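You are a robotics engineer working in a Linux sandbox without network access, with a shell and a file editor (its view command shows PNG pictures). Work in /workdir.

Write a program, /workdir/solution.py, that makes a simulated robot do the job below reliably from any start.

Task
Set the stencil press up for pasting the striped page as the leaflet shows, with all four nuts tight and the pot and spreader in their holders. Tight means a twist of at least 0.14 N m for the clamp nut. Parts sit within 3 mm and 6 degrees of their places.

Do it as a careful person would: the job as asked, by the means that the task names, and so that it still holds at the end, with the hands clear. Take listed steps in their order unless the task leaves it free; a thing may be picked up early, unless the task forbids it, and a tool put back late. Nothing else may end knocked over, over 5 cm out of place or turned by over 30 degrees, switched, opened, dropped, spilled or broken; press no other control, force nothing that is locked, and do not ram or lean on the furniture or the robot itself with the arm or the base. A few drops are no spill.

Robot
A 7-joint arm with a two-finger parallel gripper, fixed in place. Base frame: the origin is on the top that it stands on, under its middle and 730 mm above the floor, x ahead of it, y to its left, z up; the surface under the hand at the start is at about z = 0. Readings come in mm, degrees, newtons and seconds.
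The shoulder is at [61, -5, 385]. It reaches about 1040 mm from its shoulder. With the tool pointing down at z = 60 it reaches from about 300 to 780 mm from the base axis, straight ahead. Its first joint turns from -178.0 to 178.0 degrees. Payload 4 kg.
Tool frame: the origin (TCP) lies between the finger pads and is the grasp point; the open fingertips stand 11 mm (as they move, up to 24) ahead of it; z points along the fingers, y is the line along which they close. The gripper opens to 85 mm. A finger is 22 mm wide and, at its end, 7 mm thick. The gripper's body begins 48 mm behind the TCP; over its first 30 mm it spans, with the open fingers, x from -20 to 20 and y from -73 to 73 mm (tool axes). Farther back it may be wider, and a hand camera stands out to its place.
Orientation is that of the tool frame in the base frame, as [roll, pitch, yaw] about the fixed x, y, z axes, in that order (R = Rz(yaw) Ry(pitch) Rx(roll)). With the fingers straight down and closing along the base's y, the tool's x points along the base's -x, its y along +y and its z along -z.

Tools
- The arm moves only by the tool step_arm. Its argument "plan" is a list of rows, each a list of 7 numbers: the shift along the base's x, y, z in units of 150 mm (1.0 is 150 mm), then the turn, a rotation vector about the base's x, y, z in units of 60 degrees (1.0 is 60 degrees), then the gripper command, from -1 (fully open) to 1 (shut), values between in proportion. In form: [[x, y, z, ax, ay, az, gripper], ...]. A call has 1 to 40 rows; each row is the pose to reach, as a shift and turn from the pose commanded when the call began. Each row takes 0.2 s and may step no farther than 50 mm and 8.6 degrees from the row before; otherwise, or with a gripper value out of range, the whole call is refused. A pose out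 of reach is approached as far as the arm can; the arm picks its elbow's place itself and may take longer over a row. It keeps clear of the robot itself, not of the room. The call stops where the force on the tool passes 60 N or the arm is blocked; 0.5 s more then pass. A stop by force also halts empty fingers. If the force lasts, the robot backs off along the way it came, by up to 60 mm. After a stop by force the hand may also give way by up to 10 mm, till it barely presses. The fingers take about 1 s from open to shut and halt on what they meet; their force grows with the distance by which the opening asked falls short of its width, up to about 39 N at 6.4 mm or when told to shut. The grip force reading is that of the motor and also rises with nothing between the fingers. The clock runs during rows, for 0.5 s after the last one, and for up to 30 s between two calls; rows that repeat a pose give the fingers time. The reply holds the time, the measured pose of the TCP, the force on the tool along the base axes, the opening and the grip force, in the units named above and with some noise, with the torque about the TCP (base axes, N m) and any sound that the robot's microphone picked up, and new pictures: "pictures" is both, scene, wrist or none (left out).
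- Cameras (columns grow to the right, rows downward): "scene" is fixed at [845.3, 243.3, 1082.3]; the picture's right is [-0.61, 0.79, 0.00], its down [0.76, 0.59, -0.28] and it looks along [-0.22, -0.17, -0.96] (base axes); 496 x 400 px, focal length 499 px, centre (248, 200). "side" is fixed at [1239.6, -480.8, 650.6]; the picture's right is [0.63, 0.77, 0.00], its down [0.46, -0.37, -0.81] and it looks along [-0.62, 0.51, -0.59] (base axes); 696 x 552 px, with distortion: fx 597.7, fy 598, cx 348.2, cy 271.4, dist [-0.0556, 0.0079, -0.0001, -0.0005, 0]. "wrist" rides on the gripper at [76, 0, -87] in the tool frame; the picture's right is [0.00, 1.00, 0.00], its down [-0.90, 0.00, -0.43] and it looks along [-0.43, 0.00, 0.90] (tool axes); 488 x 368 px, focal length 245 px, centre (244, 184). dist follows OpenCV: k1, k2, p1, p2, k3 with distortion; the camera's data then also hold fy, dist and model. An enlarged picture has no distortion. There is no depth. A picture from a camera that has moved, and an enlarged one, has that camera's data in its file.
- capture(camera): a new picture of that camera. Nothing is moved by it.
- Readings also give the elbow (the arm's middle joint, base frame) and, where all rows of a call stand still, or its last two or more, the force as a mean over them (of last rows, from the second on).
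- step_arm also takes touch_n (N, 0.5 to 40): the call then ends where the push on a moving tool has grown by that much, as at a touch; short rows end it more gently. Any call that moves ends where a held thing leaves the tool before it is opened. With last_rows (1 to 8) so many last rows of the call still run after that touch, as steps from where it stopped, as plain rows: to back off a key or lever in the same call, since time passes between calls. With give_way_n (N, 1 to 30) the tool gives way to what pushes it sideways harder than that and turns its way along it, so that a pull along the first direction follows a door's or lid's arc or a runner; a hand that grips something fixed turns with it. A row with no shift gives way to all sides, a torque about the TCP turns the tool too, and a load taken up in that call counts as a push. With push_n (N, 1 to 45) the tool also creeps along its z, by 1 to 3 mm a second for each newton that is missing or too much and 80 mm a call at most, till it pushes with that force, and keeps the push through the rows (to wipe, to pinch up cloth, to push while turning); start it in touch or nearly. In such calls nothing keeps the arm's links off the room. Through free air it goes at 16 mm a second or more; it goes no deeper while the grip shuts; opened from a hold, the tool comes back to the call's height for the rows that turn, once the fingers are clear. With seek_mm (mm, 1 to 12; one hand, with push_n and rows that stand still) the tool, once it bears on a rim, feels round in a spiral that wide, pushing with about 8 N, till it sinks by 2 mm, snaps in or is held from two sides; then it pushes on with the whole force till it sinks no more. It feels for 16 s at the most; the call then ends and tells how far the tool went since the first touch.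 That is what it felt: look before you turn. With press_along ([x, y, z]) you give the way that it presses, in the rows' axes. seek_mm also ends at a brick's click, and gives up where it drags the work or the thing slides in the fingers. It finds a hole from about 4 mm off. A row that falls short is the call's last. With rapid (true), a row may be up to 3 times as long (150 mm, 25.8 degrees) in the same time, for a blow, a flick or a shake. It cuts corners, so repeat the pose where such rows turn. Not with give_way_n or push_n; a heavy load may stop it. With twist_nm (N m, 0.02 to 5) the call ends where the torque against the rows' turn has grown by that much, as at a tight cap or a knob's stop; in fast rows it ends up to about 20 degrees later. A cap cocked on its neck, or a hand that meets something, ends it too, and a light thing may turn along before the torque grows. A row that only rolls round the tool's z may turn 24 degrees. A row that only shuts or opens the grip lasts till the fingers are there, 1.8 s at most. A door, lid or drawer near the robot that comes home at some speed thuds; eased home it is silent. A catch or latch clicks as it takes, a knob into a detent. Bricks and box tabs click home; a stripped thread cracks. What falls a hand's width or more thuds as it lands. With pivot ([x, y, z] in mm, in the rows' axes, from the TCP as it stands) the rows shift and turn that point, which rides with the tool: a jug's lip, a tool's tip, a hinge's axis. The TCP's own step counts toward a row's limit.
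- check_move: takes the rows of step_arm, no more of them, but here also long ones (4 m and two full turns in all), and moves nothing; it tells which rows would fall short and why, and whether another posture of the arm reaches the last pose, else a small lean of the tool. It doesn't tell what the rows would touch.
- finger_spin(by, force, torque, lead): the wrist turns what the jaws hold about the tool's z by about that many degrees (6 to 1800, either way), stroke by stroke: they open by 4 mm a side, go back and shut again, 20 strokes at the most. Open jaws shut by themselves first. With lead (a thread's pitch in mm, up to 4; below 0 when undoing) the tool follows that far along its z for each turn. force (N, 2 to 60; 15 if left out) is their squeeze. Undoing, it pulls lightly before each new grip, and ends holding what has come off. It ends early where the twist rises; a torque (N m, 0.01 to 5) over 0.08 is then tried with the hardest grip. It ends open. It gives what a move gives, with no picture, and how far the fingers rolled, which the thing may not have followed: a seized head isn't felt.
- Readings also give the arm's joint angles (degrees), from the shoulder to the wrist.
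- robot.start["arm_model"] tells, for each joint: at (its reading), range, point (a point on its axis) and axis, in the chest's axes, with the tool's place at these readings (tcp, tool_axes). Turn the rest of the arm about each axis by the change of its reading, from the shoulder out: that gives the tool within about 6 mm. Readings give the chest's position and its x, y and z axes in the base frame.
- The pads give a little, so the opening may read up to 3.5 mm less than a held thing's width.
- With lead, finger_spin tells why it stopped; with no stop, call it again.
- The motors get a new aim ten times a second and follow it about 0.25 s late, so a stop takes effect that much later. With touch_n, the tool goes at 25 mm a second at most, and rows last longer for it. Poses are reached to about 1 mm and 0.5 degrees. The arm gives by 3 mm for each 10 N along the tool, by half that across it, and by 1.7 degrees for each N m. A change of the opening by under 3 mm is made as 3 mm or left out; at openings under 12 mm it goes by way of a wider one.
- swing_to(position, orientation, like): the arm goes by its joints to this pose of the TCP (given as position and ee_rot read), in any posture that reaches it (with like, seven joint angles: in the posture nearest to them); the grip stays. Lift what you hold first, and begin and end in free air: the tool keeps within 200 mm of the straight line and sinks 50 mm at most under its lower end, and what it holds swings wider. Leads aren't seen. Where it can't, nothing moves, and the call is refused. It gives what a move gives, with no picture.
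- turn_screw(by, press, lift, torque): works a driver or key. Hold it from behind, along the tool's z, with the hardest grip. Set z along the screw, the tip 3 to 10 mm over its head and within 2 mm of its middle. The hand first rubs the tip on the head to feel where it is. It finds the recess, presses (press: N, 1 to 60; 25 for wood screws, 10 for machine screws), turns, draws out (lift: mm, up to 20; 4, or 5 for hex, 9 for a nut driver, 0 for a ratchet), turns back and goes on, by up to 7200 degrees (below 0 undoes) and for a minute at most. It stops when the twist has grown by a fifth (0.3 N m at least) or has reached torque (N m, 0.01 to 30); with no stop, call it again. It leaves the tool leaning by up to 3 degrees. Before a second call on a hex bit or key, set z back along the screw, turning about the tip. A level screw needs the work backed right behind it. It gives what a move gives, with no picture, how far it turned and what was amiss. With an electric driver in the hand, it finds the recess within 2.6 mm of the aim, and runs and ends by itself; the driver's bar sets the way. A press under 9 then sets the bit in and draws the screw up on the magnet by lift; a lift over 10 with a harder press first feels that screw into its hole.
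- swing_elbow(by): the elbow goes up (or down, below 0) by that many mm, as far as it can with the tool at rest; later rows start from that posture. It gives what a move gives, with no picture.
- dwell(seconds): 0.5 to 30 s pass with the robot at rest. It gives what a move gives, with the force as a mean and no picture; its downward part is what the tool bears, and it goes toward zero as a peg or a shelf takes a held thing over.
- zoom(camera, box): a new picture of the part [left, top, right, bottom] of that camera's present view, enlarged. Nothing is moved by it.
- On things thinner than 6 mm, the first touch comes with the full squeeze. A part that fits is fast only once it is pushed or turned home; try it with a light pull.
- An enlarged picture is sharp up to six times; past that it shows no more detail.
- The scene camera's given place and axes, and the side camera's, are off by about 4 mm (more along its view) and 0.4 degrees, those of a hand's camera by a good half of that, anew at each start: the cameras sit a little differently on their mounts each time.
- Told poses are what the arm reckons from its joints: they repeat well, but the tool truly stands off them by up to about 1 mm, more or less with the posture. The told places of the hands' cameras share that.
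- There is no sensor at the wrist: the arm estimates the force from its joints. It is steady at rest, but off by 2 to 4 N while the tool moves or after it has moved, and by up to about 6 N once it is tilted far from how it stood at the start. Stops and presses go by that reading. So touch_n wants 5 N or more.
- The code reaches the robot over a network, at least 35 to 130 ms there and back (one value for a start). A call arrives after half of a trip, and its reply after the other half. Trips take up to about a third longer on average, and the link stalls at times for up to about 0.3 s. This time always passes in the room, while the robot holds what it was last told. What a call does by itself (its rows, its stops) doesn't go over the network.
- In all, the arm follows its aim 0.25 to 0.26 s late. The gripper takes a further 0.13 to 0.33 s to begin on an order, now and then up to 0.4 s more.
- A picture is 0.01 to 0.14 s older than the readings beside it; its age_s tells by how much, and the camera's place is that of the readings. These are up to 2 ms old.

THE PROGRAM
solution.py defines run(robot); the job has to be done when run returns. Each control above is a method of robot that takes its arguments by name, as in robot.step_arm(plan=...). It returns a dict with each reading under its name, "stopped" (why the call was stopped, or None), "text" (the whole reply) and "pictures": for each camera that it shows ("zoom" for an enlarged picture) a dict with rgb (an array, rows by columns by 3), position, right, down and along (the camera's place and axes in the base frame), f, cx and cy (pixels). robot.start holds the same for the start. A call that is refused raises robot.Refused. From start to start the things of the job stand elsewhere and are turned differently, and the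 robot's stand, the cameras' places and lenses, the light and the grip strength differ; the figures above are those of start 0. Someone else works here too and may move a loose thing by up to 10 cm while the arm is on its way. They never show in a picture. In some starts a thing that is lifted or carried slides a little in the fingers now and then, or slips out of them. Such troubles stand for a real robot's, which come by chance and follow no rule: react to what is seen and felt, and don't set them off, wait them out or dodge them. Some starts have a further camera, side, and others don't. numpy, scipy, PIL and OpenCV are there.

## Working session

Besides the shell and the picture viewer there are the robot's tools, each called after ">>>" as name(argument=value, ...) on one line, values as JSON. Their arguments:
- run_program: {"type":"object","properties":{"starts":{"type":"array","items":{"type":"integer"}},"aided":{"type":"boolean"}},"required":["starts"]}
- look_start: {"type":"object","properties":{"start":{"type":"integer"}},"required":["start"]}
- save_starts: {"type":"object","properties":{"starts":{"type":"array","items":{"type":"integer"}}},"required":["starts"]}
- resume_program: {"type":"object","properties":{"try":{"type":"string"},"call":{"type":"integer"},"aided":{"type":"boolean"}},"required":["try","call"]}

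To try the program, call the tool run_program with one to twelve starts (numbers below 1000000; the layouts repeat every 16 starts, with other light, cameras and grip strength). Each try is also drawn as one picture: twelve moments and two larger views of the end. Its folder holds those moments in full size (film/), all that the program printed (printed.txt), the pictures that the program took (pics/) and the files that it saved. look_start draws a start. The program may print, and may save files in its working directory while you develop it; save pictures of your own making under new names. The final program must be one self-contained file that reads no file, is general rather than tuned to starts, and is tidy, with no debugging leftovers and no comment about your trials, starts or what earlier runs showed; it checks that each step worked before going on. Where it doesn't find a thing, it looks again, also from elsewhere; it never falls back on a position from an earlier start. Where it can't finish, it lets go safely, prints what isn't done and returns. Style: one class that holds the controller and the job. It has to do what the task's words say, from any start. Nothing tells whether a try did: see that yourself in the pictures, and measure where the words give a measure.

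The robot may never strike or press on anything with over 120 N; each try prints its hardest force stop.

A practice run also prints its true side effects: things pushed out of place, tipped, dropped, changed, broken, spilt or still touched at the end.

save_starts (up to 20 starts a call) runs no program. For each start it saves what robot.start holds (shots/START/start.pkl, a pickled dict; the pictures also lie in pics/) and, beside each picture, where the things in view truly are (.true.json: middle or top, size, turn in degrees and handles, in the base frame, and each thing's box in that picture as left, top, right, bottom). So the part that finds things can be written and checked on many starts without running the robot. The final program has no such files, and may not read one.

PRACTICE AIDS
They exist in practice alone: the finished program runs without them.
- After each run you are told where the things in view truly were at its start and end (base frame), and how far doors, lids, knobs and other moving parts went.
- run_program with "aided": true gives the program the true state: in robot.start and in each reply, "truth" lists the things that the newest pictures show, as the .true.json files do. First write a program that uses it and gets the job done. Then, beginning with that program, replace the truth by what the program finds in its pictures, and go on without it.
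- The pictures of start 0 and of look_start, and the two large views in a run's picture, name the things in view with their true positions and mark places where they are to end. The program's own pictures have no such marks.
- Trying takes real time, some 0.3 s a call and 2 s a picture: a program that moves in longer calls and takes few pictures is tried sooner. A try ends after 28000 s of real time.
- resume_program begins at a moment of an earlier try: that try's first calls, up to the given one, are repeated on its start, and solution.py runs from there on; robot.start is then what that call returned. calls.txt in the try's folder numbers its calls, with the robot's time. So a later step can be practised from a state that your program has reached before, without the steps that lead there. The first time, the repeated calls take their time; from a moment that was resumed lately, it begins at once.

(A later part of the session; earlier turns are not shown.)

```bash
cd /workdir; cat src/17_grips* src/20_arm*
```

```text
# ---------------------------------------------------------------- places and grips

def spins(count):
    return [turn(Z, 360 * k / count) for k in range(count)]


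# The turns after which a part is as it was.
FLIP = turn(Y, 180)
SYMMETRIES = {"page": spins(1), "stencil": spins(1), "nut": spins(24), "pin": spins(24),
              "pot": spins(24), "spreader": spins(2),
              "bar": spins(2) + [spin @ FLIP for spin in spins(2)]}
ROUND, PLATES = ("nut", "pin", "pot"), ("page", "stencil")


def levelled(kind, pose):
    """The pose after the least turn that lays a part level."""
    up = pose[2, :3]
    upright = np.eye(3)[np.abs(up).argmax()] * np.sign(up[np.abs(up).argmax()])
    if kind in ROUND and abs(up[2]) < 0.5:
        upright = unit(up * [1, 1, 0])
    way = pose[:3, :3] @ upright
    return moved(pose, 0, unit(np.cross(way, Z)) * angle_between(way, Z))


def lying(height):
    return [spin @ shift(0, 0, height) @ turn(Y, 90) for spin in spins(8)]


# The ways in which a part can lie on a level top, the usual one first.
RESTS = {"page": [np.eye(4)],
         "stencil": spins(2),
         "bar": [shift(0, 0, 6), shift(0, 0, 10) @ turn(Y, 90)],
         "nut": [shift(0, 0, 6), shift(0, 0, 6) @ FLIP, *lying(10.8)],
         "pin": [shift(0, 0, 15), shift(0, 0, 6) @ FLIP, *lying(7)],
         "pot": [shift(0, 0, 22), shift(0, 0, 22) @ FLIP, *lying(26)],
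         "spreader": [shift(0, 0, 5.5) @ turn(Y, 90) @ turn(Z, 90)]}

# The ways in which a part is put down for a new grip. A bar on edge is let go aslant, and a pin
# does not stand on its shank.
STAGES = {kind: [spin @ RESTS[kind][0] for spin in spins(12)] for kind in RESTS}
STAGES["bar"] += [spin @ shift(0, 0, 13) @ turn(Y, 40) for spin in spins(6)]
STAGES.update(nut=RESTS["nut"], pin=RESTS["pin"][1:], pot=RESTS["pot"])
THREAD = 5.6


def job_step(kind, x, y, z, entry, play):
    """A part's place in the press frame, the length of what guides it there, and its play."""
    return Record(kind=kind, place=shift(x, y, z), entry=entry, play=play, part=None,
                  loose=False)


def job_steps():
    """The steps of the leaflet, in their order. A nut is placed on the top of its thread."""
    return [job_step("page", -35, 1, RECESS_FLOOR, 3, 1.2),
            *(job_step("pin", *hole, PRESS_TOP + 6, 9, 0.6) for hole in PIN_HOLES),
            job_step("stencil", -35, -18, PRESS_TOP, 25, 1.0),
            *(job_step("bar", x, -18, 31, 22, 1.0) for x in (-111, 41)),
            *(job_step("nut", *STUDS[k], 43 + THREAD, 4.4, 0.6) for k in (0, 3, 1, 2)),
            job_step("pot", *WELL, WELL_FLOOR + 22, PRESS_TOP - WELL_FLOOR, 1.7),
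            job_step("spreader", *SOCKET, SOCKET_FLOOR + 39.5, SOCKET_TOP - SOCKET_FLOOR, 2.0)]


def hold(middle, yaw, width, patch_size, cost=0.0, leans=range(-180, 180, 10), spare=14, tipped=0,
         asides=(0, -4, 4, -8, 8), depths=range(-3, 14)):
    """Two opposite faces of a part: where, how far apart, and the half sizes of their patch."""
    return Record(frame=shift(middle) @ turn(Z, yaw) @ turn(X, 180 - tipped), width=width,
                  cost=cost, patch=patch_size, leans=leans, opening=width + spare,
                  offsets=list(product(asides, depths)))


SLIGHT = range(-60, 61, 10)
ASLANT = [lean + quarter for lean in range(30, 61, 5) for quarter in (-180, -90, 0, 90)]
HOLDS = {
    "page": [*(hold((0, 77, 9), yaw, 14, (10, 6), 0, SLIGHT) for yaw in (0, 180)),
             *(hold((0, 77, 9), yaw, 30, (7, 6), 1, SLIGHT) for yaw in (90, 270))],
    "stencil": [*(hold((0, -56, 9), yaw, 12, (10, 6), 0, SLIGHT) for yaw in (0, 180)),
                *(hold((0, -56, 9), yaw, 30, (6, 6), 1, SLIGHT) for yaw in (90, 270))],
    "bar": [*(hold((0, y, 0), 90, 20, (10, 6), abs(y) / 25, SLIGHT) for y in (0, -25, 25)),
            hold((0, 0, 0), 90, 20, (10, 6), 1.5, SLIGHT, 5),
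            hold((0, 0, 3.5), 90, 20, (10, 2.5), 7, SLIGHT, depths=range(-6, 1)),
            hold((0, 0, 0), 90, 12, (10, 10), 3, SLIGHT, 5, tipped=90)],
    "nut": [hold((0, 0, 1.5), 0, 22, (0, 4.5)), hold((0, 0, 1.5), 0, 22, (0, 4.5), 1.5, spare=6),
            hold((0, 0, 0), 0, 12, (5, 5), 3, [0], tipped=90)],
    "pin": [hold((0, 0, 0), 0, 14, (0, 6), depths=range(-3, 9)),
            hold((0, 0, 0), 0, 14, (0, 6), 1.5, spare=6, depths=range(-3, 9)),
            hold((0, 0, 0), 0, 14, (0, 6), 0.1, ASLANT, asides=range(-6, 7), depths=range(-1, 3)),
            hold((0, 0, -4.5), 0, 21, (2, 2), 6, [0], 10, tipped=90)],
    "pot": [hold((0, 0, 5), 0, 52, (0, 11), spare=18)],
    "spreader": [hold((0, 0, 2), 90 + roll, 12, (0, 10), abs(roll) / 40 + 2 * (side > 0),
                      range(35 * side, 146 * side, 5 * side), 22)
                 for roll in (0, -30, 30) for side in BOTH_SIDES],
}


@lru_cache(maxsize=None)
def grips(kind):
    """The ways to hold a part: the tool's pose in its frame, and a cost for a scant hold."""
    itself, rows = posed(SHAPES[kind].solids, np.eye(4)), []
    patch_grid = np.array(list(product(np.linspace(-1, 1, 5), [0], np.linspace(-0.95, 0.95, 11))))
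    for family, (faces, lean) in enumerate((faces, lean) for faces in HOLDS[kind]
                                           for lean in faces.leans):
        contact = carry(turn(Y, -lean), patch_grid * [faces.patch[0], 0, faces.patch[1]])
        tips, ends = tip_corners(faces.width, faces.opening), hand_skin(faces.opening)[0]
        for aside, depth in faces.offsets:
            inside = (np.abs(contact[:, 0] + aside) <= 10.5) * (depth - contact[:, 2])
            tool = faces.frame @ turn(Y, lean) @ shift(-aside, 0, depth - fingertip(faces.width))
            if (np.mean(inside > 0) >= 0.3 and gaps(itself, carry(tool, tips)).min() > 1.5
                    and gaps(itself, carry(tool, ends)).min() > 0.85):
                covered = np.mean(0.5 * (inside > 0) + 0.5 * ramp(inside, 0, 3.5))
                cost = faces.cost + 5 * (1 - covered) ** 2 + 0.03 * abs(aside) + 0.01 * depth
                rows.append((tool, cost, faces.width, faces.opening, family))
    return Record(**dict(zip(("tool", "cost", "width", "opening", "family"),
                             map(np.array, zip(*rows)))))


class PressSetter:
    """The controller of the arm and the job."""

    def __init__(self, robot):
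        self.robot = robot
        told = self.camera_pose(robot.start["pictures"]["wrist"]) @ inverse(CAMERA)
        self.bias = np.array(robot.start["position"]) - told[:3, 3]
        self.note(robot.start)
        model, chest = robot.start["arm_model"], robot.start["chest position"]
        points = np.array(model["point"]) + chest
        self.arm = Record(points=points, axes=unit(np.array(model["axis"])), angles=self.angles,
                          tool=self.tool)
        self.shoulder = np.array([*points[0, :2], chest[2]])
        self.upper_arm = np.linalg.norm(points[3] - points[1])
        self.forearm = np.linalg.norm(points[5] - points[3])
        self.hand_length = np.linalg.norm(self.tool[:3, 3] - points[5])
        self.commanded = self.tool.copy()
        self.grip_command = -1.0
        self.mount = np.eye(4)
        self.white = np.ones(3)
        self.press = None
        self.leaflet = None
        self.parts = []
        self.held = None
        self.shunned = []
        self.steps = job_steps()

    # ------------------------------------------------------------ kinematics

    def posture(self, poses):
        """Azimuth, shoulder, elbow, wrist swing (two) and wrist twist for one pose or many."""
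        x, y, z = (poses[..., :3, 3] - self.hand_length * poses[..., :3, 2] - self.shoulder).T
        a, b = self.upper_arm, self.forearm
        elbow = np.arccos(np.clip((x * x + y * y + z * z - a * a - b * b) / (2 * a * b), -1, 1))
        pitch = np.arctan2(np.hypot(x, y), z) - np.arctan2(b * np.sin(elbow), a + b * np.cos(elbow))
        azimuth = np.arctan2(y, x)
        forearm = Rotation.from_euler("ZY", np.stack([azimuth, pitch + elbow], -1)).as_matrix()
        wrist = np.swapaxes(forearm, -1, -2) @ poses[..., :3, :3]
        swing = unit(np.stack([-wrist[..., 1, 2], wrist[..., 0, 2]], -1))
        swing *= np.arccos(np.clip(wrist[..., 2, 2:], -1, 1))
        twist = np.arctan2(wrist[..., 1, 0] - wrist[..., 0, 1],
                           -wrist[..., 0, 0] - wrist[..., 1, 1])
        return np.degrees(np.stack([azimuth, pitch, elbow, *swing.T, twist], -1))

    def chain(self, angles):
        """The tool's pose, and points along the upper arm and the forearm, at joint angles."""
        motion, joints = np.eye(4), []
        for point, axis, change in zip(self.arm.points, self.arm.axes, angles - self.arm.angles):
            joints.append(carry(motion, point))
            motion = motion @ shift(point) @ turn(axis, change) @ shift(-point)
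        return Record(tool=motion @ self.arm.tool, upper_arm=np.linspace(joints[1], joints[3], 10),
                      forearm=np.linspace(joints[3], joints[5], 10))

    @staticmethod
    def wrist_angles(posture, side):
        """The wrist's three joints when the middle one is bent to one side or the other, and how
        near that brings the two others to their limits."""
        swing_x, swing_y, twist = posture[..., 3:].T
        roll = np.degrees(np.arctan2(side * swing_x, side * swing_y))
        return Record(angles=[roll, side * np.hypot(swing_x, swing_y), twist - roll],
                      wound=np.maximum(1.3 * np.abs(roll), np.abs(twist - roll)))

    def joint_angles(self, pose):
        """The joint angles for a pose, with the elbow up and the wrist least wound."""
        posture = self.posture(pose)
        wrist = min((self.wrist_angles(posture, side) for side in BOTH_SIDES),
                    key=lambda one: one.wound)
        return np.array([*posture[:2], 0, posture[2], *wrist.angles])

    def strain(self, poses):
        """A cost that grows towards the limits of the joints, and is endless beyond them."""
        postures = self.posture(poses)
        azimuth, _, elbow, swing_x, swing_y, twist = postures.T
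        bend = np.hypot(swing_x, swing_y)
        wound = np.minimum(*(self.wrist_angles(postures, side).wound for side in BOTH_SIDES))
        within_limits = ((-110 < azimuth) & (azimuth < 95) & (20 < elbow) & (elbow < 143)
                         & (bend < 108) & (np.abs(twist) < 160) & (wound < 165))
        cost = (3 * ramp(-elbow, -45, -20) ** 2 + 4 * ramp(elbow, 125, 143) ** 3
                + ramp(bend, 90, 108) ** 2 + (twist / 160) ** 4 + 0.2 * (twist / 160) ** 2
                + 0.5 * ramp(-bend, -20, 0) + (swing_x / 60) ** 2)
        return np.where(within_limits, cost, np.inf)

    # ------------------------------------------------------------ the room

    def solids(self, without=None):
        """Everything that is known to stand in the room, but for one part or fixed thing."""
        found = [STAND]
        if without != "press":
            found.append(posed(FIXTURES + SHAPES["press"].solids, self.press))
        if self.leaflet is not None and without != "leaflet":
            found.append(posed(SHAPES["leaflet"].solids, self.leaflet @ LEAFLET_FACE))
        found += [posed(SHAPES[part.kind].solids, part.pose) for part in self.parts
                  if part is not without and part is not self.held]
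        return np.vstack(found)

    @staticmethod
    def hand_fits(pose, opening, solids, finger_gap, body_gap):
        ends, body = hand_skin(round(opening))
        return (clearance(solids, carry(pose, ends), finger_gap) >= finger_gap
                and clearance(solids, carry(pose, body), body_gap) >= body_gap)

    def arm_room(self, angles):
        """How much room the two long links have to spare from the leaflet and the walls."""
        arm = self.chain(angles)
        leaflet = posed(SHAPES["leaflet"].solids, self.leaflet @ LEAFLET_FACE)
        return min(gaps(leaflet, np.vstack([arm.upper_arm, arm.forearm])).min() - 68,
                   gaps(posed(WALLS, self.press), arm.forearm).min() - 115)

    # ------------------------------------------------------------ moving

    def note(self, reply):
        self.reading = reply
        self.tool = shift(np.array(reply["position"]) - self.bias)
        self.tool[:3, :3] = Rotation.from_euler("xyz", reply["ee_rot"], degrees=True).as_matrix()
        self.angles = np.array(reply["joint angles"])
        self.opening = reply["opening"]

    def at(self, pose, how_far, angle):
        offset, spin = difference(self.tool, pose)
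        return np.linalg.norm(offset) < how_far and np.linalg.norm(spin) < angle

    def follow(self, poses, **options):
        """Runs through the poses; tells why the arm stopped early, or None."""
        for first in range(0, len(poses), 40):
            chunk = poses[first:first + 40]
            steps = [difference(self.commanded, pose) for pose in chunk]
            plan = [[*(offset / 150).tolist(), *(spin / 60).tolist(), float(self.grip_command)]
                    for offset, spin in steps]
            self.note(self.robot.step_arm(plan=plan, **options))
            if self.reading["stopped"] or not self.at(chunk[-1], 6, 4):
                self.commanded = self.tool.copy()
                return self.reading["stopped"] or "fell short"
            self.commanded = chunk[-1].copy()
        return None

    @staticmethod
    def between(start, end, step):
        offset, spin = difference(start, end)
        count = max(1, int(np.ceil(max(np.linalg.norm(offset) / step, np.linalg.norm(spin) / 8))))
        return [moved(start, offset * k / count, spin * k / count) for k in range(1, count + 1)]

    def glide(self, target, step=15.0, **options):
        """Goes along a straight line, by so many mm a row."""
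        return self.follow(self.between(self.commanded, target, step), **options)

    def set_opening(self, opening):
        command = np.clip(1 - 2 * opening / 85, -1, 1)
        if command != self.grip_command or abs(self.opening - opening) > 3:
            self.grip_command = command
            self.follow([self.commanded])

    def swing(self, angles, target=None):
        """Goes straight by the joints; tells whether the arm got there."""
        pose = self.chain(angles).tool if target is None else target
        orientation = Rotation.from_matrix(pose[:3, :3]).as_euler("xyz", degrees=True)
        try:
            self.note(self.robot.swing_to(position=(pose[:3, 3] + self.bias).tolist(),
                                          orientation=orientation.tolist(), like=angles.tolist()))
        except self.robot.Refused:
            print("  REFUSED", self.angles, angles)  # DEV
            return False
        self.commanded = (self.tool if self.reading["stopped"] else pose).copy()
        return not self.reading["stopped"]

    def room_finder(self):
        """A function for how far (up to 25 mm) the hand and its load are from everything, known
        or not, when the tool is at a pose."""
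        solids = np.vstack([self.solids(), posed([ANY_PART], self.press)])
        ends, body = hand_skin(round(self.opening))
        clouds = [ends[::4], body]
        if self.held is not None:
            clouds.append(carry(self.held.in_hand, SHAPES[self.held.kind].skin))
        return lambda pose: min(clearance(solids, carry(pose, cloud), 25) for cloud in clouds)

    def brought_to(self, angles, point):
        """The joint angles after the shoulder and the elbow alone have taken the TCP to a point."""
        ways = np.eye(7)[[0, 1, 3]]
        for _ in range(4):
            here = self.chain(angles).tool[:3, 3]
            slopes = np.array([self.chain(angles + way).tool[:3, 3] - here for way in ways])
            angles = angles + np.clip(np.linalg.solve(slopes.T, point - here), -15, 15) @ ways
            angles[3] = np.clip(angles[3], 22, 140)
        return angles

    def route(self, target, arches):
        """Stops, as joint angles, on a way through free air to the target that arches no higher
        than need be; None if there is none. A load goes straight, so as to stay over the table."""
        start, end, room = self.angles, self.joint_angles(target), self.room_finder()

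        def free(angles):
            pose = self.chain(angles).tool
            gone = np.array([distance(pose, self.tool), distance(pose, target)])
            return (self.arm_room(angles) > least_arm_room
                    and room(pose) > min(22, *(room_at_ends - 3 + 0.15 * gone)))

        def checkpoints(a, b):
            length = distance(self.chain(a).tool, self.chain(b).tool)
            return np.linspace(a, b, int(max(np.abs(b - a).max() / 7, length / 25)) + 2)[1:]

        room_at_ends = np.array([room(self.tool), room(target)])
        least_arm_room = min(self.arm_room(start) - 3, 0)
        manners = (False,) if self.held is None else (True, False)
        for straight, arch, edge in product(manners, arches, (0.1, 0)):
            legs = int(np.abs(end - start)[:6].max() / (28 if straight else 40)) + 1
            shares = np.linspace(edge, 1 - edge, legs + 1) if arch else np.arange(1, legs) / legs
            stops = start + np.outer(shares, end - start)
            for stop, share in zip(stops, shares if straight else ()):
                stop[:] = self.brought_to(stop, (self.tool + share * (target - self.tool))[:3, 3])
            stops[:, 1] -= arch
            # A stretched wrist would leave it open how its two other joints are to stand.
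            stops[:, 5] = np.copysign(np.maximum(np.abs(stops[:, 5]), 6), stops[:, 5])
            corners = [start, *stops, end]
            if all(free(angles) for leg in zip(corners, corners[1:])
                   for angles in checkpoints(*leg)):
                return stops
        return None

    def step_clear(self):
        """Takes a cramped hand a little way towards more room; tells whether it moved."""
        hand_room, back = self.room_finder(), -self.tool[:3, 2]
        poses = [moved(self.commanded, 35 * way) for way in (0 * Z, back, unit(back + Z), Z)]
        rooms = [min(hand_room(pose), self.arm_room(self.joint_angles(pose)) + 10)
                 if np.isfinite(self.strain(pose)) else -np.inf for pose in poses]
        best = np.argmax(rooms)
        if best > 0:
            self.glide(poses[best], 7, touch_n=9)
        return best > 0

    def travel(self, target):
        """Goes through free air to the target; tells whether the tool got there."""
        for attempt in range(3):
            stops = self.route(target, ARCHES[2 * attempt:])
            if stops is None and self.step_clear():
                stops = self.route(target, ARCHES)
            if stops is None:
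                return False
            if all(self.swing(stop) for stop in stops):
                self.swing(self.joint_angles(target), target)
            if self.emptied():
                return False
            if self.at(target, 3.5, 2.5):
                return True
        return False

    def emptied(self):
        """Whether the part that was held has left the fingers."""
        return self.held is not None and (self.opening < self.held.width - 3
                                          or "left the tool" in (self.reading["stopped"] or ""))
```

```bash
cd /workdir; cat src/30_vision* src/50_plan*
```

```text
    # ------------------------------------------------------------ pictures

    @staticmethod
    def camera_pose(picture):
        pose = shift(picture["position"])
        axes = np.array([picture["right"], picture["down"], picture["along"]]).T
        pose[:3, :3] = Rotation.from_matrix(axes).as_matrix()
        return pose

    def view_of(self, picture, on_hand=True):
        told = self.camera_pose(picture)
        return Record(image=cv2.GaussianBlur(picture["rgb"].astype(np.float32), (0, 0), 0.8),
                      told=told, tool=told @ inverse(CAMERA) if on_hand else self.tool,
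                      on_hand=on_hand, opening=self.opening, focal=picture["f"],
                      centre=np.array([picture["cx"], picture["cy"]]) - 0.5)

    def eye(self, view):
        """The pose of the camera that took a view."""
        return view.told @ self.mount if view.on_hand else view.told

    def project(self, view, points):
        local = carry(inverse(self.eye(view)), points)
        return view.centre + view.focal * local[..., :2] / np.maximum(local[..., 2:], 1)

    def ray(self, view, pixels):
        flat = (np.asarray(pixels, float) - view.centre) / view.focal
        local = np.concatenate([flat, np.ones_like(flat[..., :1])], -1)
        return unit(local @ self.eye(view)[:3, :3].T)

    def on_level(self, view, pixels, height):
        """Where the rays through pixels meet a level plane."""
        origin, rays = self.eye(view)[:3, 3], self.ray(view, pixels)
        return origin + rays * (height - origin[2]) / np.minimum(rays[..., 2:], -0.05)

    @staticmethod
    def colours(image, pixels):
        """The colours at an array of rows of pixels."""
        pixels = pixels.astype(np.float32)
        return cv2.remap(image, pixels[..., 0], pixels[..., 1], cv2.INTER_LINEAR)

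    @staticmethod
    def in_frame(view, pixels, margin=2):
        size = np.array(view.image.shape[1::-1])
        return ((pixels >= margin) & (pixels <= size - 1 - margin)).all(-1)

    @staticmethod
    def hand_solids(view):
        ends, links = fingers(view.opening)
        solids = posed(ends + links + WRIST, view.tool)
        solids[:, 3:6] += [0.8, 0.2, 0.8]
        return solids

    def look(self, points=None):
        """A picture of the hand camera: whole, or enlarged round some points."""
        if points is None:
            return self.view_of(self.robot.capture(camera="wrist")["pictures"]["wrist"])
        whole = self.robot.start["pictures"]["wrist"]
        size = np.array(whole["rgb"].shape[1::-1], float)
        frame = Record(told=self.tool @ CAMERA, on_hand=True, focal=whole["f"],
                       centre=np.array([whole["cx"], whole["cy"]]))
        pixels = np.clip(self.project(frame, points), 0, size)
        low, high = pixels.min(0), pixels.max(0)
        half = size / 2 * np.clip(((high - low + 22) / size).max(), 1 / 6, 1)
        middle = np.clip((low + high) / 2, half, size - half)
        if half[0] > 0.47 * size[0]:
            return self.look()
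        area = np.concatenate([middle - half, middle + half]).round().tolist()
        return self.view_of(self.robot.zoom(camera="wrist", box=area)["pictures"]["zoom"])

    # ------------------------------------------------------------ fitting edges

    def visible_edges(self, kind, pose, view, others):
        """The edge samples of a thing that a view should show, in the thing's frame."""
        edges = SHAPES[kind].edges
        eye = self.eye(view)[:3, 3]
        sight = unit(carry(inverse(pose), eye) - edges[:, :3])
        a, b = (edges[:, 6:9] * sight).sum(1), (edges[:, 9:12] * sight).sum(1)
        sort = edges[:, 18]
        outline = (a * b < 0) & (sort != PRINTED)
        crease = (np.minimum(a, b) > 0.15) & (sort == SHARP)
        edges = edges.copy()
        edges[crease, 15:18] = ANY
        keep = outline | crease | ((a > 0.17) & (sort == PRINTED))
        keep &= np.abs((edges[:, 3:6] * sight).sum(1)) < 0.97
        keep &= self.in_frame(view, self.project(view, carry(pose, edges[:, :3])), 5)
        edges, sight = edges[keep], sight[keep]
        if not len(edges):
            return edges
        lifted = carry(pose, edges[:, :3] + 0.5 * edges[:, 12:15] + 1.2 * sight)
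        own = [] if kind == "leaflet" else [posed(SHAPES[kind].solids, pose)]
        solids = np.vstack([others, self.hand_solids(view)] + own)
        solids = solids[solids[:, 2] + np.linalg.norm(solids[:, 3:6], axis=1) > lifted[:, 2].min()]
        return edges[~hidden(solids, eye, lifted)]

    def match_edges(self, edges, pose, view, reach):
        """Searches the picture across each edge sample, as far as the reach (mm)."""
        points = carry(pose, edges[:, :3])
        pixels = self.project(view, points)
        along, outward = (self.project(view, carry(pose, edges[:, :3] + 0.1 * way)) - pixels
                          for way in (edges[:, 3:6], edges[:, 12:15]))
        along = unit(along)
        normals = along[:, ::-1] * [1, -1]
        normals *= np.where((normals * outward).sum(1) < 0, -1, 1)[:, None]
        scale = view.focal / carry(inverse(self.eye(view)), points)[:, 2]
        span = np.maximum(reach * scale, 2.0)
        step = np.maximum(span / 12, 0.5)
        offsets = np.arange(-14, 15) * step[:, None]
        line = pixels[:, None] + offsets[..., None] * normals[:, None]
        aside = (along * np.maximum(step, 1)[:, None])[:, None]
        profile = sum(self.colours(view.image, line + k * aside) for k in (-1, 0, 1)) / 3
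        profile /= profile.mean(1, keepdims=True) + 25
        change = (profile[:, 4:] + profile[:, 3:-1] - profile[:, 1:-3] - profile[:, :-4]) / 2
        cue = edges[:, 15:18]
        known = np.abs(cue).sum(1) > 0
        strength = np.where(known[:, None], (change * cue[:, None]).sum(2),
                            np.linalg.norm(change, axis=2) / 2)
        strength *= self.in_frame(view, line[:, :-4], 0) & self.in_frame(view, line[:, 4:], 0)
        offsets = offsets[:, 2:-2]
        peaks = (strength[:, 1:-1] >= strength[:, :-2]) & (strength[:, 1:-1] > strength[:, 2:])
        rating = peaks * strength[:, 1:-1] * np.exp(-(offsets[:, 1:-1] / span[:, None]) ** 2)
        rating *= np.abs(offsets[:, 1:-1]) <= span[:, None]
        rows, best = np.arange(len(edges)), rating.argmax(1) + 1
        before, peak, after = (strength[rows, best + k] for k in (-1, 0, 1))
        fine = 0.5 * (before - after) / np.minimum(before - 2 * peak + after, -1e-6)
        found = offsets[rows, best] + np.clip(fine, -1, 1) * step
        weight = np.clip((peak - 0.012) / 0.04, 0, 1) * (rating.max(1) > 0)
        return Record(view=view, points=edges[:, :3], normals=normals, scale=scale, known=known,
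                      pixels=pixels + found[:, None] * normals, weight=weight,
                      swells=scale * (edges[:, 18] != PRINTED))

    def misses(self, match, pose):
        """How many pixels each sample lies off the edge that was found for it."""
        pixels = self.project(match.view, carry(pose, match.points))
        return ((pixels - match.pixels) * match.normals).sum(1)

    @staticmethod
    def trust(match, misses, reach):
        """Robust weights of matched samples; far off, only edges of known colour count fully."""
        share = np.where(match.known | (reach < 1.3), 1.0, 0.25)
        noise = np.hypot(0.7, 0.3 * reach * match.scale)
        return match.weight * share / (1 + (misses / noise) ** 2) ** 2 / noise ** 2

    def fit(self, kind, guess, views, reach, spread, axes=None, without=None):
        """The pose of a thing that best explains the views, and the share of edges that agree.

        spread tells how far the guess may be off along and about the axes of a frame. Outlines
        may seem a little swollen or shrunk, so that is fitted too rather than taken for depth.
        """
        others = self.solids(kind if kind in ("press", "leaflet") else without)
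        others = others[others[:, 3:6].max(1) < 500]
        if self.held is not None and self.held is not without:
            others = np.vstack([others, posed(SHAPES[self.held.kind].solids,
                                              self.tool @ self.held.in_hand)])
        whiten = np.eye(7) / SWELL
        whiten[:6, :6] = np.kron(np.eye(2), np.eye(3) if axes is None else axes[:3, :3].T)
        whiten[:6] /= np.array(spread, float)[:, None]
        prior = whiten.T @ whiten
        pose, swell, matches = guess, 0.0, []
        reaches = [reach * 0.7 ** k for k in range(12) if reach * 0.7 ** k > 0.55] + [0.5, 0.5]
        for reach in reaches:
            seen = [(self.visible_edges(kind, pose, view, others), view) for view in views]
            matches = [self.match_edges(edges, pose, view, reach) for edges, view in seen
                       if len(edges) > 4]
            for _ in range(3):
                normal = prior.copy()
                pull = prior @ np.hstack([*difference(guess, pose), swell])
                for match in matches:
                    misses = self.misses(match, pose) + swell * match.swells
                    slopes = np.column_stack([self.slopes(match, pose), match.swells])
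                    weights = self.trust(match, misses, reach) * max(1, reach) ** 2
                    weighted = slopes.T * weights * min(1, 50 / len(weights))
                    normal += weighted @ slopes
                    pull += weighted @ misses
                step = -np.linalg.solve(normal, pull)
                pose, swell = moved(pose, step[:3], step[3:6]), swell + step[6]
        self.swell = swell  # DEV
        return pose, self.agreement(matches, pose, swell)

    def agreement(self, matches, pose, swell):
        """The share of edges that lie where they should, as a mean over two crossing directions
        in which straight lines alone count for little."""
        expected, met = 3 * np.eye(2), np.zeros((2, 2))
        for match in matches:
            near = np.abs(self.misses(match, pose) + swell * match.swells) < 1 + 0.25 * match.scale
            expected += match.normals.T @ match.normals
            met += (match.normals.T * match.weight * near) @ match.normals
        self.old = np.trace(met) / (np.trace(expected) + 2)  # DEV
        return np.sqrt(max(np.linalg.det(met), 0) / np.linalg.det(expected))

    def slopes(self, match, pose):
        """How the misses change with a shift and a turn of the pose."""
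        eye = self.eye(match.view)
        points = carry(pose, match.points)
        local = carry(inverse(eye), points)
        depthwise = -(match.normals * local[:, :2]).sum(1) / local[:, 2]
        by_shift = np.column_stack([match.normals, depthwise]) @ eye[:3, :3].T
        by_shift *= (match.view.focal / local[:, 2])[:, None]
        return np.hstack([by_shift, np.radians(np.cross(points - pose[:3, 3], by_shift))])

    def calibrate(self, views):
        """Finds how the camera sits on its mount, together with the pose of the press."""
        def varied(step):
            mount = start_mount @ moved(np.eye(4), step[:3], step[3:6])
            return mount, moved(start_press, step[6:9], step[9] * Z)

        start_mount, start_press, state = self.mount, self.press, np.zeros(10)
        prior = np.diag(1 / np.array([3, 3, 3, 0.4, 0.4, 0.4, 10, 10, 0.06, 3]) ** 2)
        for reach in (18, 13, 9, 6, 4, 3, 2, 1.5, 1, 0.7, 0.5):
            seen = [(self.visible_edges("press", self.press, view, STAND), view) for view in views]
            matches = [self.match_edges(edges, self.press, view, reach) for edges, view in seen
                       if len(edges) > 4]

            def all_misses(step):
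                self.mount, self.press = varied(step)
                return [self.misses(match, self.press) for match in matches]

            for _ in range(3):
                nudged = [np.concatenate(all_misses(state + 0.01 * way)) for way in np.eye(10)]
                misses = all_misses(state)
                weights = np.concatenate([self.trust(match, miss, reach)
                                          for match, miss in zip(matches, misses)])
                weights *= 0.2 * max(1, reach) ** 2
                misses = np.concatenate(misses)
                slopes = (np.array(nudged) - misses) / 0.01
                state = state - np.linalg.solve((slopes * weights) @ slopes.T + prior,
                                                (slopes * weights) @ misses + prior @ state)
            self.mount, self.press = varied(state)
        return np.mean(np.abs(misses) < 1.2)

    # ------------------------------------------------------------ choosing grips

    def approaches(self, part, rest, drop=0.0, skew=0):
        """The cost of each grip (rows) in each symmetric way (columns) on a part that is at rest
        in a pose, or is let go a little above it. Fingers set askew only turn the part."""
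        table = grips(part.kind)
        pose = moved(rest, drop * Z)
        gripped = moved(levelled(part.kind, pose), 0, skew * Z) if skew else pose
        openings = np.minimum(table.opening + 0.7 * abs(skew), 85)
        tools = (gripped @ np.array(SYMMETRIES[part.kind]))[None] @ table.tool[:, None]
        tilt = np.degrees(np.arccos(np.clip(-tools[..., 2, 2], -1, 1)))
        costs = np.full(tilt.shape, np.inf)
        steep = tilt < 66
        costs[steep] = self.strain(tools[steep]) + (tilt[steep] / 30) ** 2
        costs += 0.1 * (3 - (tools[..., :3, :3] * self.tool[:3, :3]).sum((2, 3)))
        for tool in self.shunned:
            alike = ramp((tools[..., :3, :3] * tool[:3, :3]).sum((2, 3)), 2, 3)
            costs += 4 * alike * (np.linalg.norm(tools[..., :3, 3] - tool[:3, 3], axis=2) < 40)
        solids = self.solids(part)
        near = solids[gaps(solids, pose[None, :3, 3])[:, 0] < SHAPES[part.kind].radius + 40]
        for opening, width in set(zip(openings, table.width)):
            chosen = np.isfinite(costs) & ((openings == opening) & (table.width == width))[:, None]
            if not chosen.any():
                continue
            points = carry_each(tools[chosen], tip_corners(width, opening))
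            below, around = (np.min([gaps(solid[None], points.reshape(-1, 3) + rise * Z)
                                     .reshape(len(points), -1).min(1) for solid in near], axis=0)
                             for rise in (0, 5))
            costs[chosen] += np.where(below < 1.2, np.inf, 0.5 * np.maximum(2.8 - below, 0) ** 2
                                      + 0.3 * np.maximum(6 - around, 0))
        return Record(part=part, rest=rest, pose=pose, skew=skew, tools=tools, openings=openings,
                      costs=costs + drop / 2, solids=solids, checked=set())

    def squeeze(self, tool, opening, solids):
        """A cost for how narrowly the whole hand and arm get to a tool pose, and away from it."""
        backed = tool @ shift(0, 0, -BACK)
        above = self.raised(backed, opening)
        if not np.isfinite(self.strain(above)):
            return np.inf
        way = [tool, tool @ shift(0, 0, -BACK / 2), *(moved(backed, z * Z) for z in (0, 15, 35))]
        arm_room = min(self.arm_room(self.joint_angles(pose)) for pose in (tool, above))
        for body_gap, cost in ((7, 0), (3, 8)):
            if arm_room > 2 and all(self.hand_fits(pose, opening, solids, 0.8, body_gap)
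                                    for pose in way):
                return cost
        return np.inf

    def confirmed(self, options, row):
        """The best tool pose for a grip; None if a closer check has just raised its cost."""
        family = grips(options.part.kind).family
        column = options.costs[row].argmin()
        tool = options.tools[row, column]
        if (row, column) not in options.checked:
            options.checked.add((row, column))
            itself = posed(SHAPES[options.part.kind].solids, options.pose)
            cost = self.squeeze(tool, options.openings[row], np.vstack([options.solids, itself]))
            if cost > 0:
                options.costs[family == family[row], column] += cost
                return None
        return tool

    def best_move(self, source, target):
        """The best grip that suits a part both where it is and where it is to go, or None."""
        table = grips(source.part.kind)
        while True:
            totals = table.cost + source.costs.min(1) + target.costs.min(1)
            row = totals.argmin()
            if not np.isfinite(totals[row]):
                return None
            start, end = self.confirmed(source, row), self.confirmed(target, row)
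            if start is not None and end is not None:
                return Record(cost=totals[row], start=start, end=end, source=source.rest,
                              target=target.rest, drop=distance(target.pose, target.rest),
                              in_hand=inverse(table.tool[row]), width=table.width[row],
                              gape=source.openings[row], opening=target.openings[row],
                              askew=source.skew != 0, staging=False)

    def free_spots(self, part):
        """Places on the board, in easy reach, where a part can be put down for a new grip."""
        spots = carry(self.press, plan_grid(-340, 340, -80, 120, 20, BOARD_TOP)).reshape(-1, 3)
        solids = self.solids(part)
        solids = solids[solids[:, 2] + solids[:, 5] > BOARD_TOP + 0.5]
        room = gaps(solids, spots + 3 * Z).min(0) - SHAPES[part.kind].radius
        costs = np.abs(np.linalg.norm((spots - self.shoulder)[:, :2], axis=1) - 480) / 100
        costs += np.linalg.norm(spots - part.pose[:3, 3], axis=1) / 900
        costs += np.maximum(50 - room, 0) / 12
        costs[room < 8] = np.inf
        for _ in range(3):
            if np.isfinite(costs.min()):
                spot = spots[costs.argmin()]
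                costs[np.linalg.norm(spots - spot, axis=1) < 110] = np.inf
                yield shift(spot)

    def gentlest_move(self, source, rest, drops):
        """The best move to a place of rest, with the least drop that leaves the fingers room."""
        for drop in drops:
            move = self.best_move(source, self.approaches(source.part, rest, drop))
            if move is not None:
                return move
        return None

    def plan(self, part, step):
        """The next move for a part, with the fingers as square to it as may be; or None."""
        for skew in (0,) if part.kind in PLATES else (0, 20, -20, 40, -40):
            source = self.approaches(part, part.pose, skew=skew)
            if self.best_move(source, source) is not None:
                move = self.next_move(source, step)
                if move is not None:
                    return move
        return None

    def next_move(self, source, step):
        """The best move for a part: to its place, or to a spot that brings that within reach."""
        part = source.part
        goal = self.approaches(part, self.press @ step.place, 3.5 * (part.kind == "pin"))
        best = self.best_move(source, goal)
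        for spot in self.free_spots(part):
            if best is not None and best.cost < 9 + 4 * best.staging:
                break
            for way in STAGES[part.kind]:
                change = difference(self.nearest(part.kind, spot @ way, part.pose), part.pose)
                first = self.gentlest_move(source, spot @ way,
                                           (0, 4, 8) if part.kind in ("pin", "nut") else (0,))
                if first is None or np.linalg.norm(change) < 12:
                    continue
                second = self.best_move(self.approaches(part, spot @ way), goal)
                first.staging = True
                first.cost += 4 + (50 - 20 * way[2, 2] if second is None else second.cost)
                if best is None or first.cost < best.cost:
                    best = first
        return best
```

```bash
cd /workdir; cat src/60_job*
```

```text
    # ------------------------------------------------------------ picking and placing

    @staticmethod
    def raised(tool, opening, part=None):
        """The pose above a tool pose in which fingers and load are clear of the loose parts."""
        points = hand_skin(round(opening))[0]
        if part is not None:
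            points = np.vstack([points, carry(part.in_hand, SHAPES[part.kind].skin)])
        return moved(tool, max(SAFE_HEIGHT - carry(tool, points)[:, 2].min(), 24) * Z)

    def rise(self):
        """Lifts the hand into free air, drawing a load out from under the robot's stand."""
        low, high = self.commanded, self.raised(self.commanded, self.opening, self.held)
        knee = moved(high, -20 * Z)
        if self.held is not None:
            load = carry(self.held.in_hand, SHAPES[self.held.kind].skin)
            while clearance(STAND, carry(high, load)) < 10:
                high = moved(high, 5 * X)
        self.follow(self.between(low, knee, 14) + self.between(knee, high, 14))

    def withdraw(self):
        """Draws the open fingers off a part, and lifts the hand."""
        backed = self.commanded @ shift(0, 0, -BACK)
        self.follow(self.between(self.commanded, backed, 5)
                    + self.between(backed, self.raised(backed, self.opening), 14))

    def nudge(self, target, within):
        """Takes out most of what the arm stands off a position; its joints stick a little."""
        for _ in range(3):
            offset = target[:3, 3] - self.tool[:3, 3]
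            if np.linalg.norm(offset[:2]) < within and abs(offset[2]) < 1:
                break
            self.glide(moved(self.commanded, 0.7 * offset))
            self.commanded = target.copy()

    def drag(self, part):
        """Draws a part away from what hems it in, with the shut fingers pressed on its top;
        tells whether that was tried."""
        solids, skin = self.solids(part), carry(part.pose, SHAPES[part.kind].skin)
        walls = solids[solids[:, 2] + solids[:, 5] > skin[:, 2].min() + 2]
        way = max((spin[:3, 0] for spin in spins(16)),
                  key=lambda one: sum(clearance(walls, skin + run * one, 25) for run in (4, 9, 14)))
        near = skin[np.linalg.norm((skin - part.pose[:3, 3])[:, :2], axis=1) < 11]
        tools = shift(*part.pose[:2, 3], near[:, 2].max() + fingertip(0)) @ np.array(spins(24))
        tools = [moved(tool, 2 * way) for tool in tools @ FLIP]
        tools = [tool for tool in tools if np.isfinite(self.strain(tool))
                 and self.hand_fits(moved(tool, 0.5 * Z), 0, solids, 0.8, 5)]
        if not tools:
            return False
        tool = min(tools, key=lambda one: self.strain(one) + 3 * abs(one[:3, 0] @ way))
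        self.set_opening(0)
        if not self.travel(self.raised(tool, 0)):
            return False
        self.glide(moved(tool, 6 * Z), 5, touch_n=9)
        self.glide(moved(tool, -5 * Z), 1.2, touch_n=6)
        self.dev_say("drag from", tool)  # DEV
        stroke = [moved(self.commanded, run * way) for run in (0, 0, 0, 0, 0, 3.5, 7, 10.5, 14)]
        self.follow(stroke, push_n=13)
        self.dev_say("drag to", tool)  # DEV
        self.commanded = self.tool.copy()
        self.rise()
        return True

    def approach(self, part, step):
        """Brings the open hand over a part, planning anew on a closer look; gives the move."""
        for attempt in range(4):
            move = self.plan(part, step)
            if move is None:
                self.go_and_see(part.pose[:3, 3], 200 + SHAPES[part.kind].radius)
                if not self.measure(part) or (part.failures % 2 and self.drag(part)):
                    self.look_anew(part)
                return None
            self.dev_move(part, move)  # DEV
            self.set_opening(move.gape)
            before = self.tool
            if not self.travel(self.raised(move.start @ shift(0, 0, -BACK), move.gape)):
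                self.shunned.append(move.start)
                return None
            if attempt > 0 and np.abs(difference(before, self.tool)).max() < 17:
                return move
            if not self.measure(part):
                self.shunned.append(move.start)
                self.look_anew(part)
                return None
            if attempt > 0 and distance(move.source, part.pose) < 2.5:
                return move
        return None

    def pick(self, part, move):
        """Takes a part as planned and lifts it; tells whether the hand holds it."""
        if self.glide(move.start @ shift(0, 0, -BACK), 5, touch_n=9) or not self.measure(part, 4):
            return self.missed(part, move)
        target = part.pose @ inverse(move.source) @ move.start
        offset, spin = difference(move.start, target)
        if np.linalg.norm(offset) > 4 or np.linalg.norm(spin) > 7:
            self.rise()
            return False
        target = moved(move.start, offset, spin if part.kind not in ROUND else (0, 0, 0))
        self.nudge(target @ shift(0, 0, -BACK), 1.0)
        if self.glide(target, 2.5, touch_n=8):
            if self.tool[2, 3] > target[2, 3] + 3:
                return self.missed(part, move)
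            self.glide(moved(self.commanded, 1.2 * Z))
        self.set_opening(0)
        self.dev_say("gripped")  # DEV
        if move.askew or not -5 < self.opening - move.width < 2.5:
            self.set_opening(move.gape)
            return self.missed(part, move)
        self.held = part
        part.in_hand = move.in_hand.copy()
        part.in_hand[[0, 2], 3] += (inverse(self.tool) @ target)[[0, 2], 3]
        part.width = self.opening
        self.glide(moved(self.commanded, 6 * Z), 3)
        self.rise()
        return self.holding()

    def missed(self, part, move):
        """Backs away from a grip that failed, and looks at how things now lie."""
        self.shunned.append(move.start)
        self.withdraw()
        self.look_anew(part)
        return False

    def holding(self):
        """Whether the part is still between the fingers; looks for it if it is not."""
        if self.emptied():
            part, self.held = self.held, None
            print(f"The {part.kind} slipped out of the fingers.")
            part.pose = self.tool @ part.in_hand
            self.rise()
            self.look_anew(part)
        return self.held is not None

    def views_of(self, kind, pose, place):
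        """Pictures of a part, and of the press round its place."""
        skin = carry(pose, SHAPES[kind].skin * 1.1)
        around = carry(place, 70 * np.vstack([np.eye(3)[:2], -np.eye(3)[:2]]))
        views = [self.look(np.vstack([skin, around]))]
        if SHAPES[kind].radius < 20:
            views.append(self.look(np.vstack([skin, carry(place, SHAPES[kind].skin)])))
        return views

    def press_here(self, views):
        """The pose of the press as the arm reckons it in its present posture. If the press has
        been shifted, it is taken to be there from now on, with all that is set up on it."""
        spread = (1.3, 1.3, 0.3, 0.1, 0.1, 0.3)
        pose, score = self.fit("press", self.press, views, 3, spread)
        self.dev_seen("press", pose, score, views[0])  # DEV
        if score > 0.4:
            return pose
        views = [self.look()]
        pose, score = self.fit("press", self.press, views, 3, spread)
        self.dev_seen("press", pose, score, views[0])  # DEV
        if score > 0.4:
            return pose
        pose, score = self.fit("press", self.press, views, 22, (15, 15, 0.3, 0.1, 0.1, 3))
        self.dev_seen("press", pose, score, views[0])  # DEV
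        if score > LEAST_SCORE:
            print("  PRESS MOVED")  # DEV
            for part in (step.part for step in self.steps if step.part is not None):
                part.pose = pose @ inverse(self.press) @ part.pose
            self.press = pose
        return self.press

    def measure_held(self, views):
        """Measures how the part sits in the fingers; tells whether it was made out."""
        part, tool = self.held, views[0].tool
        roll, tilt, swings = 0.6, 6, (15, -15, 32, -32)
        if part.kind == "spreader":
            # Its round handle may roll, and a tilt towards the camera would not show.
            roll, tilt, swings = 6, 1.2, ()
        expected = tool @ part.in_hand
        pose, score = self.fit(part.kind, expected, views, 3,
                               (0.5, 0.3, 0.5, roll, tilt / 4, roll), tool, part)
        offset, spin = difference(expected, pose)
        strayed = np.linalg.norm(offset) > 1.5 or np.linalg.norm(spin) > 3
        if strayed or score < 0.65:
            to_beat = score + (-0.05 if strayed else 0.1)
            pad = shift(0, 0, fingertip(part.width) - 4)
            for guess in (expected, moved(expected, -6 * Z),
                          *(tool @ pad @ turn(Y, swing) @ inverse(pad) @ part.in_hand
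                            for swing in swings)):
                other, other_score = self.fit(part.kind, guess, views, 8,
                                              (1.5, 0.3, 3, roll, tilt, roll), tool, part)
                if other_score > to_beat:
                    pose, score, to_beat = other, other_score, other_score
                if min(to_beat, other_score) > 0.75:
                    break
        self.dev_seen(part.kind, pose, score, views[-1], True)  # DEV
        if score < (0.4 if part.kind in ("page", "spreader") else LEAST_SCORE):
            return False
        part.in_hand = inverse(tool) @ pose
        return True

    @staticmethod
    def nearest(kind, place, pose):
        """Of the poses in which a part is at a place, the one that is least turned from a pose."""
        ways = [place @ way for way in SYMMETRIES[kind]]
        best = max(ways, key=lambda way: np.trace(way[:3, :3].T @ pose[:3, :3]))
        if kind in ROUND:
            best[:3, :3] = aimed(pose, 2, best[:3, 2])[:3, :3]
        return best

    def line_up(self, place, height, on_press):
        """Holds the part that far above a place in the press frame; gives the tool's pose for
        the place itself."""
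        part = self.held
        views = self.views_of(part.kind, self.tool @ part.in_hand, self.press @ place)
        place = (self.press_here(views) if on_press else self.press) @ place
        if not self.measure_held(views):
            return None
        end = self.nearest(part.kind, place, self.tool @ part.in_hand) @ inverse(part.in_hand)
        if angle_between(end[:3, 2], self.tool[:3, 2]) > 25 or not np.isfinite(self.strain(end)):
            return None
        self.commanded = self.tool.copy()
        above = moved(end, height * Z)
        level = moved(above, max(self.tool[2, 3] - above[2, 3], 0) * Z)
        if not self.follow(self.between(self.tool, level, 5) + self.between(level, above, 5),
                           touch_n=9):
            self.nudge(above, 0.5 if height < 12 else 0.8)
        return end

    def let_go(self, opening):
        part, self.held = self.held, None
        part.pose = self.tool @ part.in_hand
        self.set_opening(opening)
        self.withdraw()

    def put_down(self, tool, rest, opening, drop=0.0):
        """Sets the held part down on the table; the tool's pose for that is roughly known."""
        part = self.held
        arrived = self.travel(self.raised(tool, part.width, part))
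        if not self.holding() or not arrived:
            return
        end = self.line_up(inverse(self.press) @ rest, 6 + drop, False)
        self.glide(moved(tool if end is None else end, -1.5 * Z), 1.5, touch_n=6)
        self.dev_say("put down")  # DEV
        if self.holding():
            self.let_go(opening)
            part.pose[2, 3] = rest[2, 3]
            if not self.measure(part):
                self.look_anew(part)

    def insert(self, step, move):
        """Lowers the held part into its place; tells whether it went in."""
        part, short = self.held, max(2.2, move.drop + 1)
        if not self.travel(self.raised(moved(move.end, (step.entry - 8) * Z), move.width, part)):
            return False
        for attempt in range(3):
            for height in (step.entry + 4, step.entry + 1.5)[attempt > 0:]:
                end = self.line_up(step.place, height, True) if self.holding() else None
                if end is None:
                    return False
            self.dev_say("lined up", end)  # DEV
            self.glide(moved(end, -2 * Z), 1.2, touch_n=7)
            self.dev_say("lowered", end)  # DEV
            if part.kind in ("pin", "nut", "spreader") and self.tool[2, 3] - end[2, 3] > short:
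                self.follow([self.commanded] * 2, push_n=8, seek_mm=3, press_along=[0, 0, -1])
                print(self.reading["text"][:700])  # DEV
                self.commanded = self.tool.copy()
                self.dev_say("sought", end)  # DEV
            if self.tool[2, 3] - end[2, 3] < short:
                return self.holding()
            self.glide(moved(self.commanded, (end[2, 3] + step.entry + 3 - self.tool[2, 3]) * Z), 4)
        return False

    def fetch(self, part, step):
        """Takes a part one move nearer to its place."""
        move = self.approach(part, step)
        if move is None or not self.pick(part, move):
            part.failures += 1
        elif move.staging:
            self.put_down(move.end, move.target, move.opening, move.drop)
        elif self.insert(step, move):
            self.let_go(move.opening)
        if self.holding():
            self.shunned.append(move.end)
            self.rise()
            self.put_down(move.start, move.source, move.opening)
        if self.holding():
            raise RuntimeError(f"there is no way to put the {part.kind} down")

    # ------------------------------------------------------------ the job

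    def gauge(self, step, part, lowest=0.0):
        """How far above its place a part stands; None unless it is seen upright and in line."""
        for slant in (None, (0, -1, 1), (1, -0.3, 1), (-1, -0.3, 1)):
            place = self.press @ step.place
            if slant and not self.go_and_see(place[:3, 3], 170 + SHAPES[part.kind].radius,
                                             self.press[:3, :3] @ unit(np.array(slant))):
                continue
            height = np.clip(part.pose[2, 3] - place[2, 3], lowest, 0)
            views = self.views_of(part.kind, moved(place, height * Z), place)
            place = self.press_here(views) @ step.place
            guess = self.nearest(part.kind, moved(place, height * Z), part.pose)
            spread = (step.play / 3, step.play / 3, 2, 1, 1, 6 if part.kind == "spreader" else 3)
            pose, score = self.fit(part.kind, guess, views, 4, spread, without=part)
            self.dev_seen(part.kind, pose, score, views[-1])  # DEV
            offset, spin = difference(self.nearest(part.kind, place, pose), pose)
            print("gauge", offset, spin, score)  # DEV
            if (score > LEAST_SCORE and np.linalg.norm(offset[:2]) < step.play + 0.7
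                    and lowest - 1.6 < offset[2] < 1.6 and np.linalg.norm(spin) < 5.5):
                part.pose = self.press @ step.place @ inverse(place) @ pose
                return offset[2]
        return None

    def lower_over(self, step, height, ways):
        """Lowers the open, upright hand till the TCP is so far above a place; gives that pose."""
        choices = step.place @ shift(0, 0, height) @ np.array(ways) @ FLIP
        tools = self.press @ choices
        turning = 3 - (tools[:, :3, :3] * self.tool[:3, :3]).sum((1, 2))
        best = (self.strain(tools) + turning).argmin()
        self.set_opening(34)
        if not self.travel(moved(tools[best], 24 * Z)):
            return None
        tool = self.press_here([self.look()]) @ choices[best]
        self.nudge(moved(tool, 14 * Z), 0.5)
        if self.glide(tool, 3, touch_n=8):
            self.withdraw()
            return None
        return tool

    def square_blade(self, step):
        """The spreader's round handle rolls in the fingers, and a pinch on its blade turns it back;
        tells whether the blade came to lie flat between them."""
        if self.lower_over(step, 72, spins(2)) is None:
            return False
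        self.set_opening(0)
        self.dev_say("pinched")  # DEV
        flat = 1 < self.opening < 3.5
        self.set_opening(34)
        self.withdraw()
        return flat

    def twist(self, angle, torque):
        """Turns the nut between the fingers; tells whether the twist rose to the torque."""
        self.note(self.robot.finger_spin(by=angle, force=15, torque=torque, lead=1))
        self.commanded = self.tool.copy()
        self.dev_say(f"spun {self.reading['fingers rolled']} {torque}")  # DEV
        return "rose to the torque" in (self.reading["stopped"] or "")

    def spin_down(self, step, part, height):
        """Turns a nut down its stud; tells whether it then withstands a second hard twist. A weak
        grip slides round the nut before the first of the twists is reached."""
        tool, sunk = self.lower_over(step, height + 22, spins(24)), 0.0
        if tool is None:
            return False
        turns = max(height + THREAD, 0) + 1.3
        while sunk < turns - 0.1:
            self.nudge(moved(self.commanded, tool[:3, 3] - sunk * Z - self.commanded[:3, 3]), 0.4)
            self.twist(min(360 * (turns - sunk), 1800), TWISTS[0])
            sunk += max(self.reading["fingers rolled"], 20) / 360
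            if self.reading["stopped"]:
                break
        tight = any(self.twist(45, torque) for torque in TWISTS)
        part.pose = moved(part.pose, -min(sunk, max(height + THREAD, 0)) * Z)
        self.set_opening(36)
        self.withdraw()
        return tight

    def fasten(self, step, part):
        """Whether a part that seems to be at its place is truly home; a nut is tightened first."""
        if part.kind == "spreader" and not (self.square_blade(step) or self.square_blade(step)):
            return False
        height = self.gauge(step, part, -THREAD * (part.kind == "nut"))
        if height is None or part.kind != "nut":
            return height is not None
        for _ in range(4):
            tight = self.spin_down(step, part, height)
            self.gauge(step, part, -THREAD)
            height = part.pose[2, 3] - (self.press @ step.place)[2, 3]
            if tight and height < 1.3 - THREAD:
                return True
        # A nut that is on its thread cannot be lifted off for a new attempt.
        step.loose = height < -1.3
        return step.loose

    def do(self, step):
        """Works at one step of the leaflet till its part is seen to be home."""
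        self.shunned, searches = [], 0
        for _ in range(16):
            place = self.press @ step.place
            if not self.loose(step.kind):
                searches += 1
                if searches > 2:
                    raise RuntimeError(f"no {step.kind} was found")
                # A part that has dropped into its place is not picked out by the survey.
                self.parts.append(Record(kind=step.kind, pose=place, failures=0))
            part = min(self.loose(step.kind), key=lambda one: (
                distance(one.pose, place) > 9, one.failures, distance(one.pose, self.tool)))
            if distance(part.pose, place) < 9:
                if self.fasten(step, part):
                    step.part = part
                    return
                if not self.measure(part):
                    self.look_anew(part)
                    continue
            self.fetch(part, step)
        raise RuntimeError(f"the {step.kind} could not be placed")

    def stand_clear(self):
        """Sets down whatever the hand holds, and takes the hand well away from the work."""
        if self.held is not None:
            self.glide(moved(self.commanded, -self.tool[2, 3] * Z), 3, touch_n=6)
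            self.let_go(self.held.width + 14)
        self.glide(moved(self.commanded, 50 * Z))
        self.set_opening(85)
        if self.press is not None:
            self.go_and_see(carry(self.press, (0, 0, PRESS_TOP)), 380)

    def run(self):
        try:
            self.find_press()
            self.find_leaflet()
            self.survey()
            for step in self.steps:
                self.do(step)
        except (RuntimeError, self.robot.Refused) as trouble:
            print(f"Stopped, because {trouble}.")
        left = [f"tightening a {step.kind}" if step.loose else f"placing the {step.kind}"
                for step in self.steps if step.part is None or step.loose]
        print(f"Not done: {', '.join(left)}." if left else "The press is set up.")
        self.stand_clear()


def run(robot):
    PressSetter(robot).run()
```

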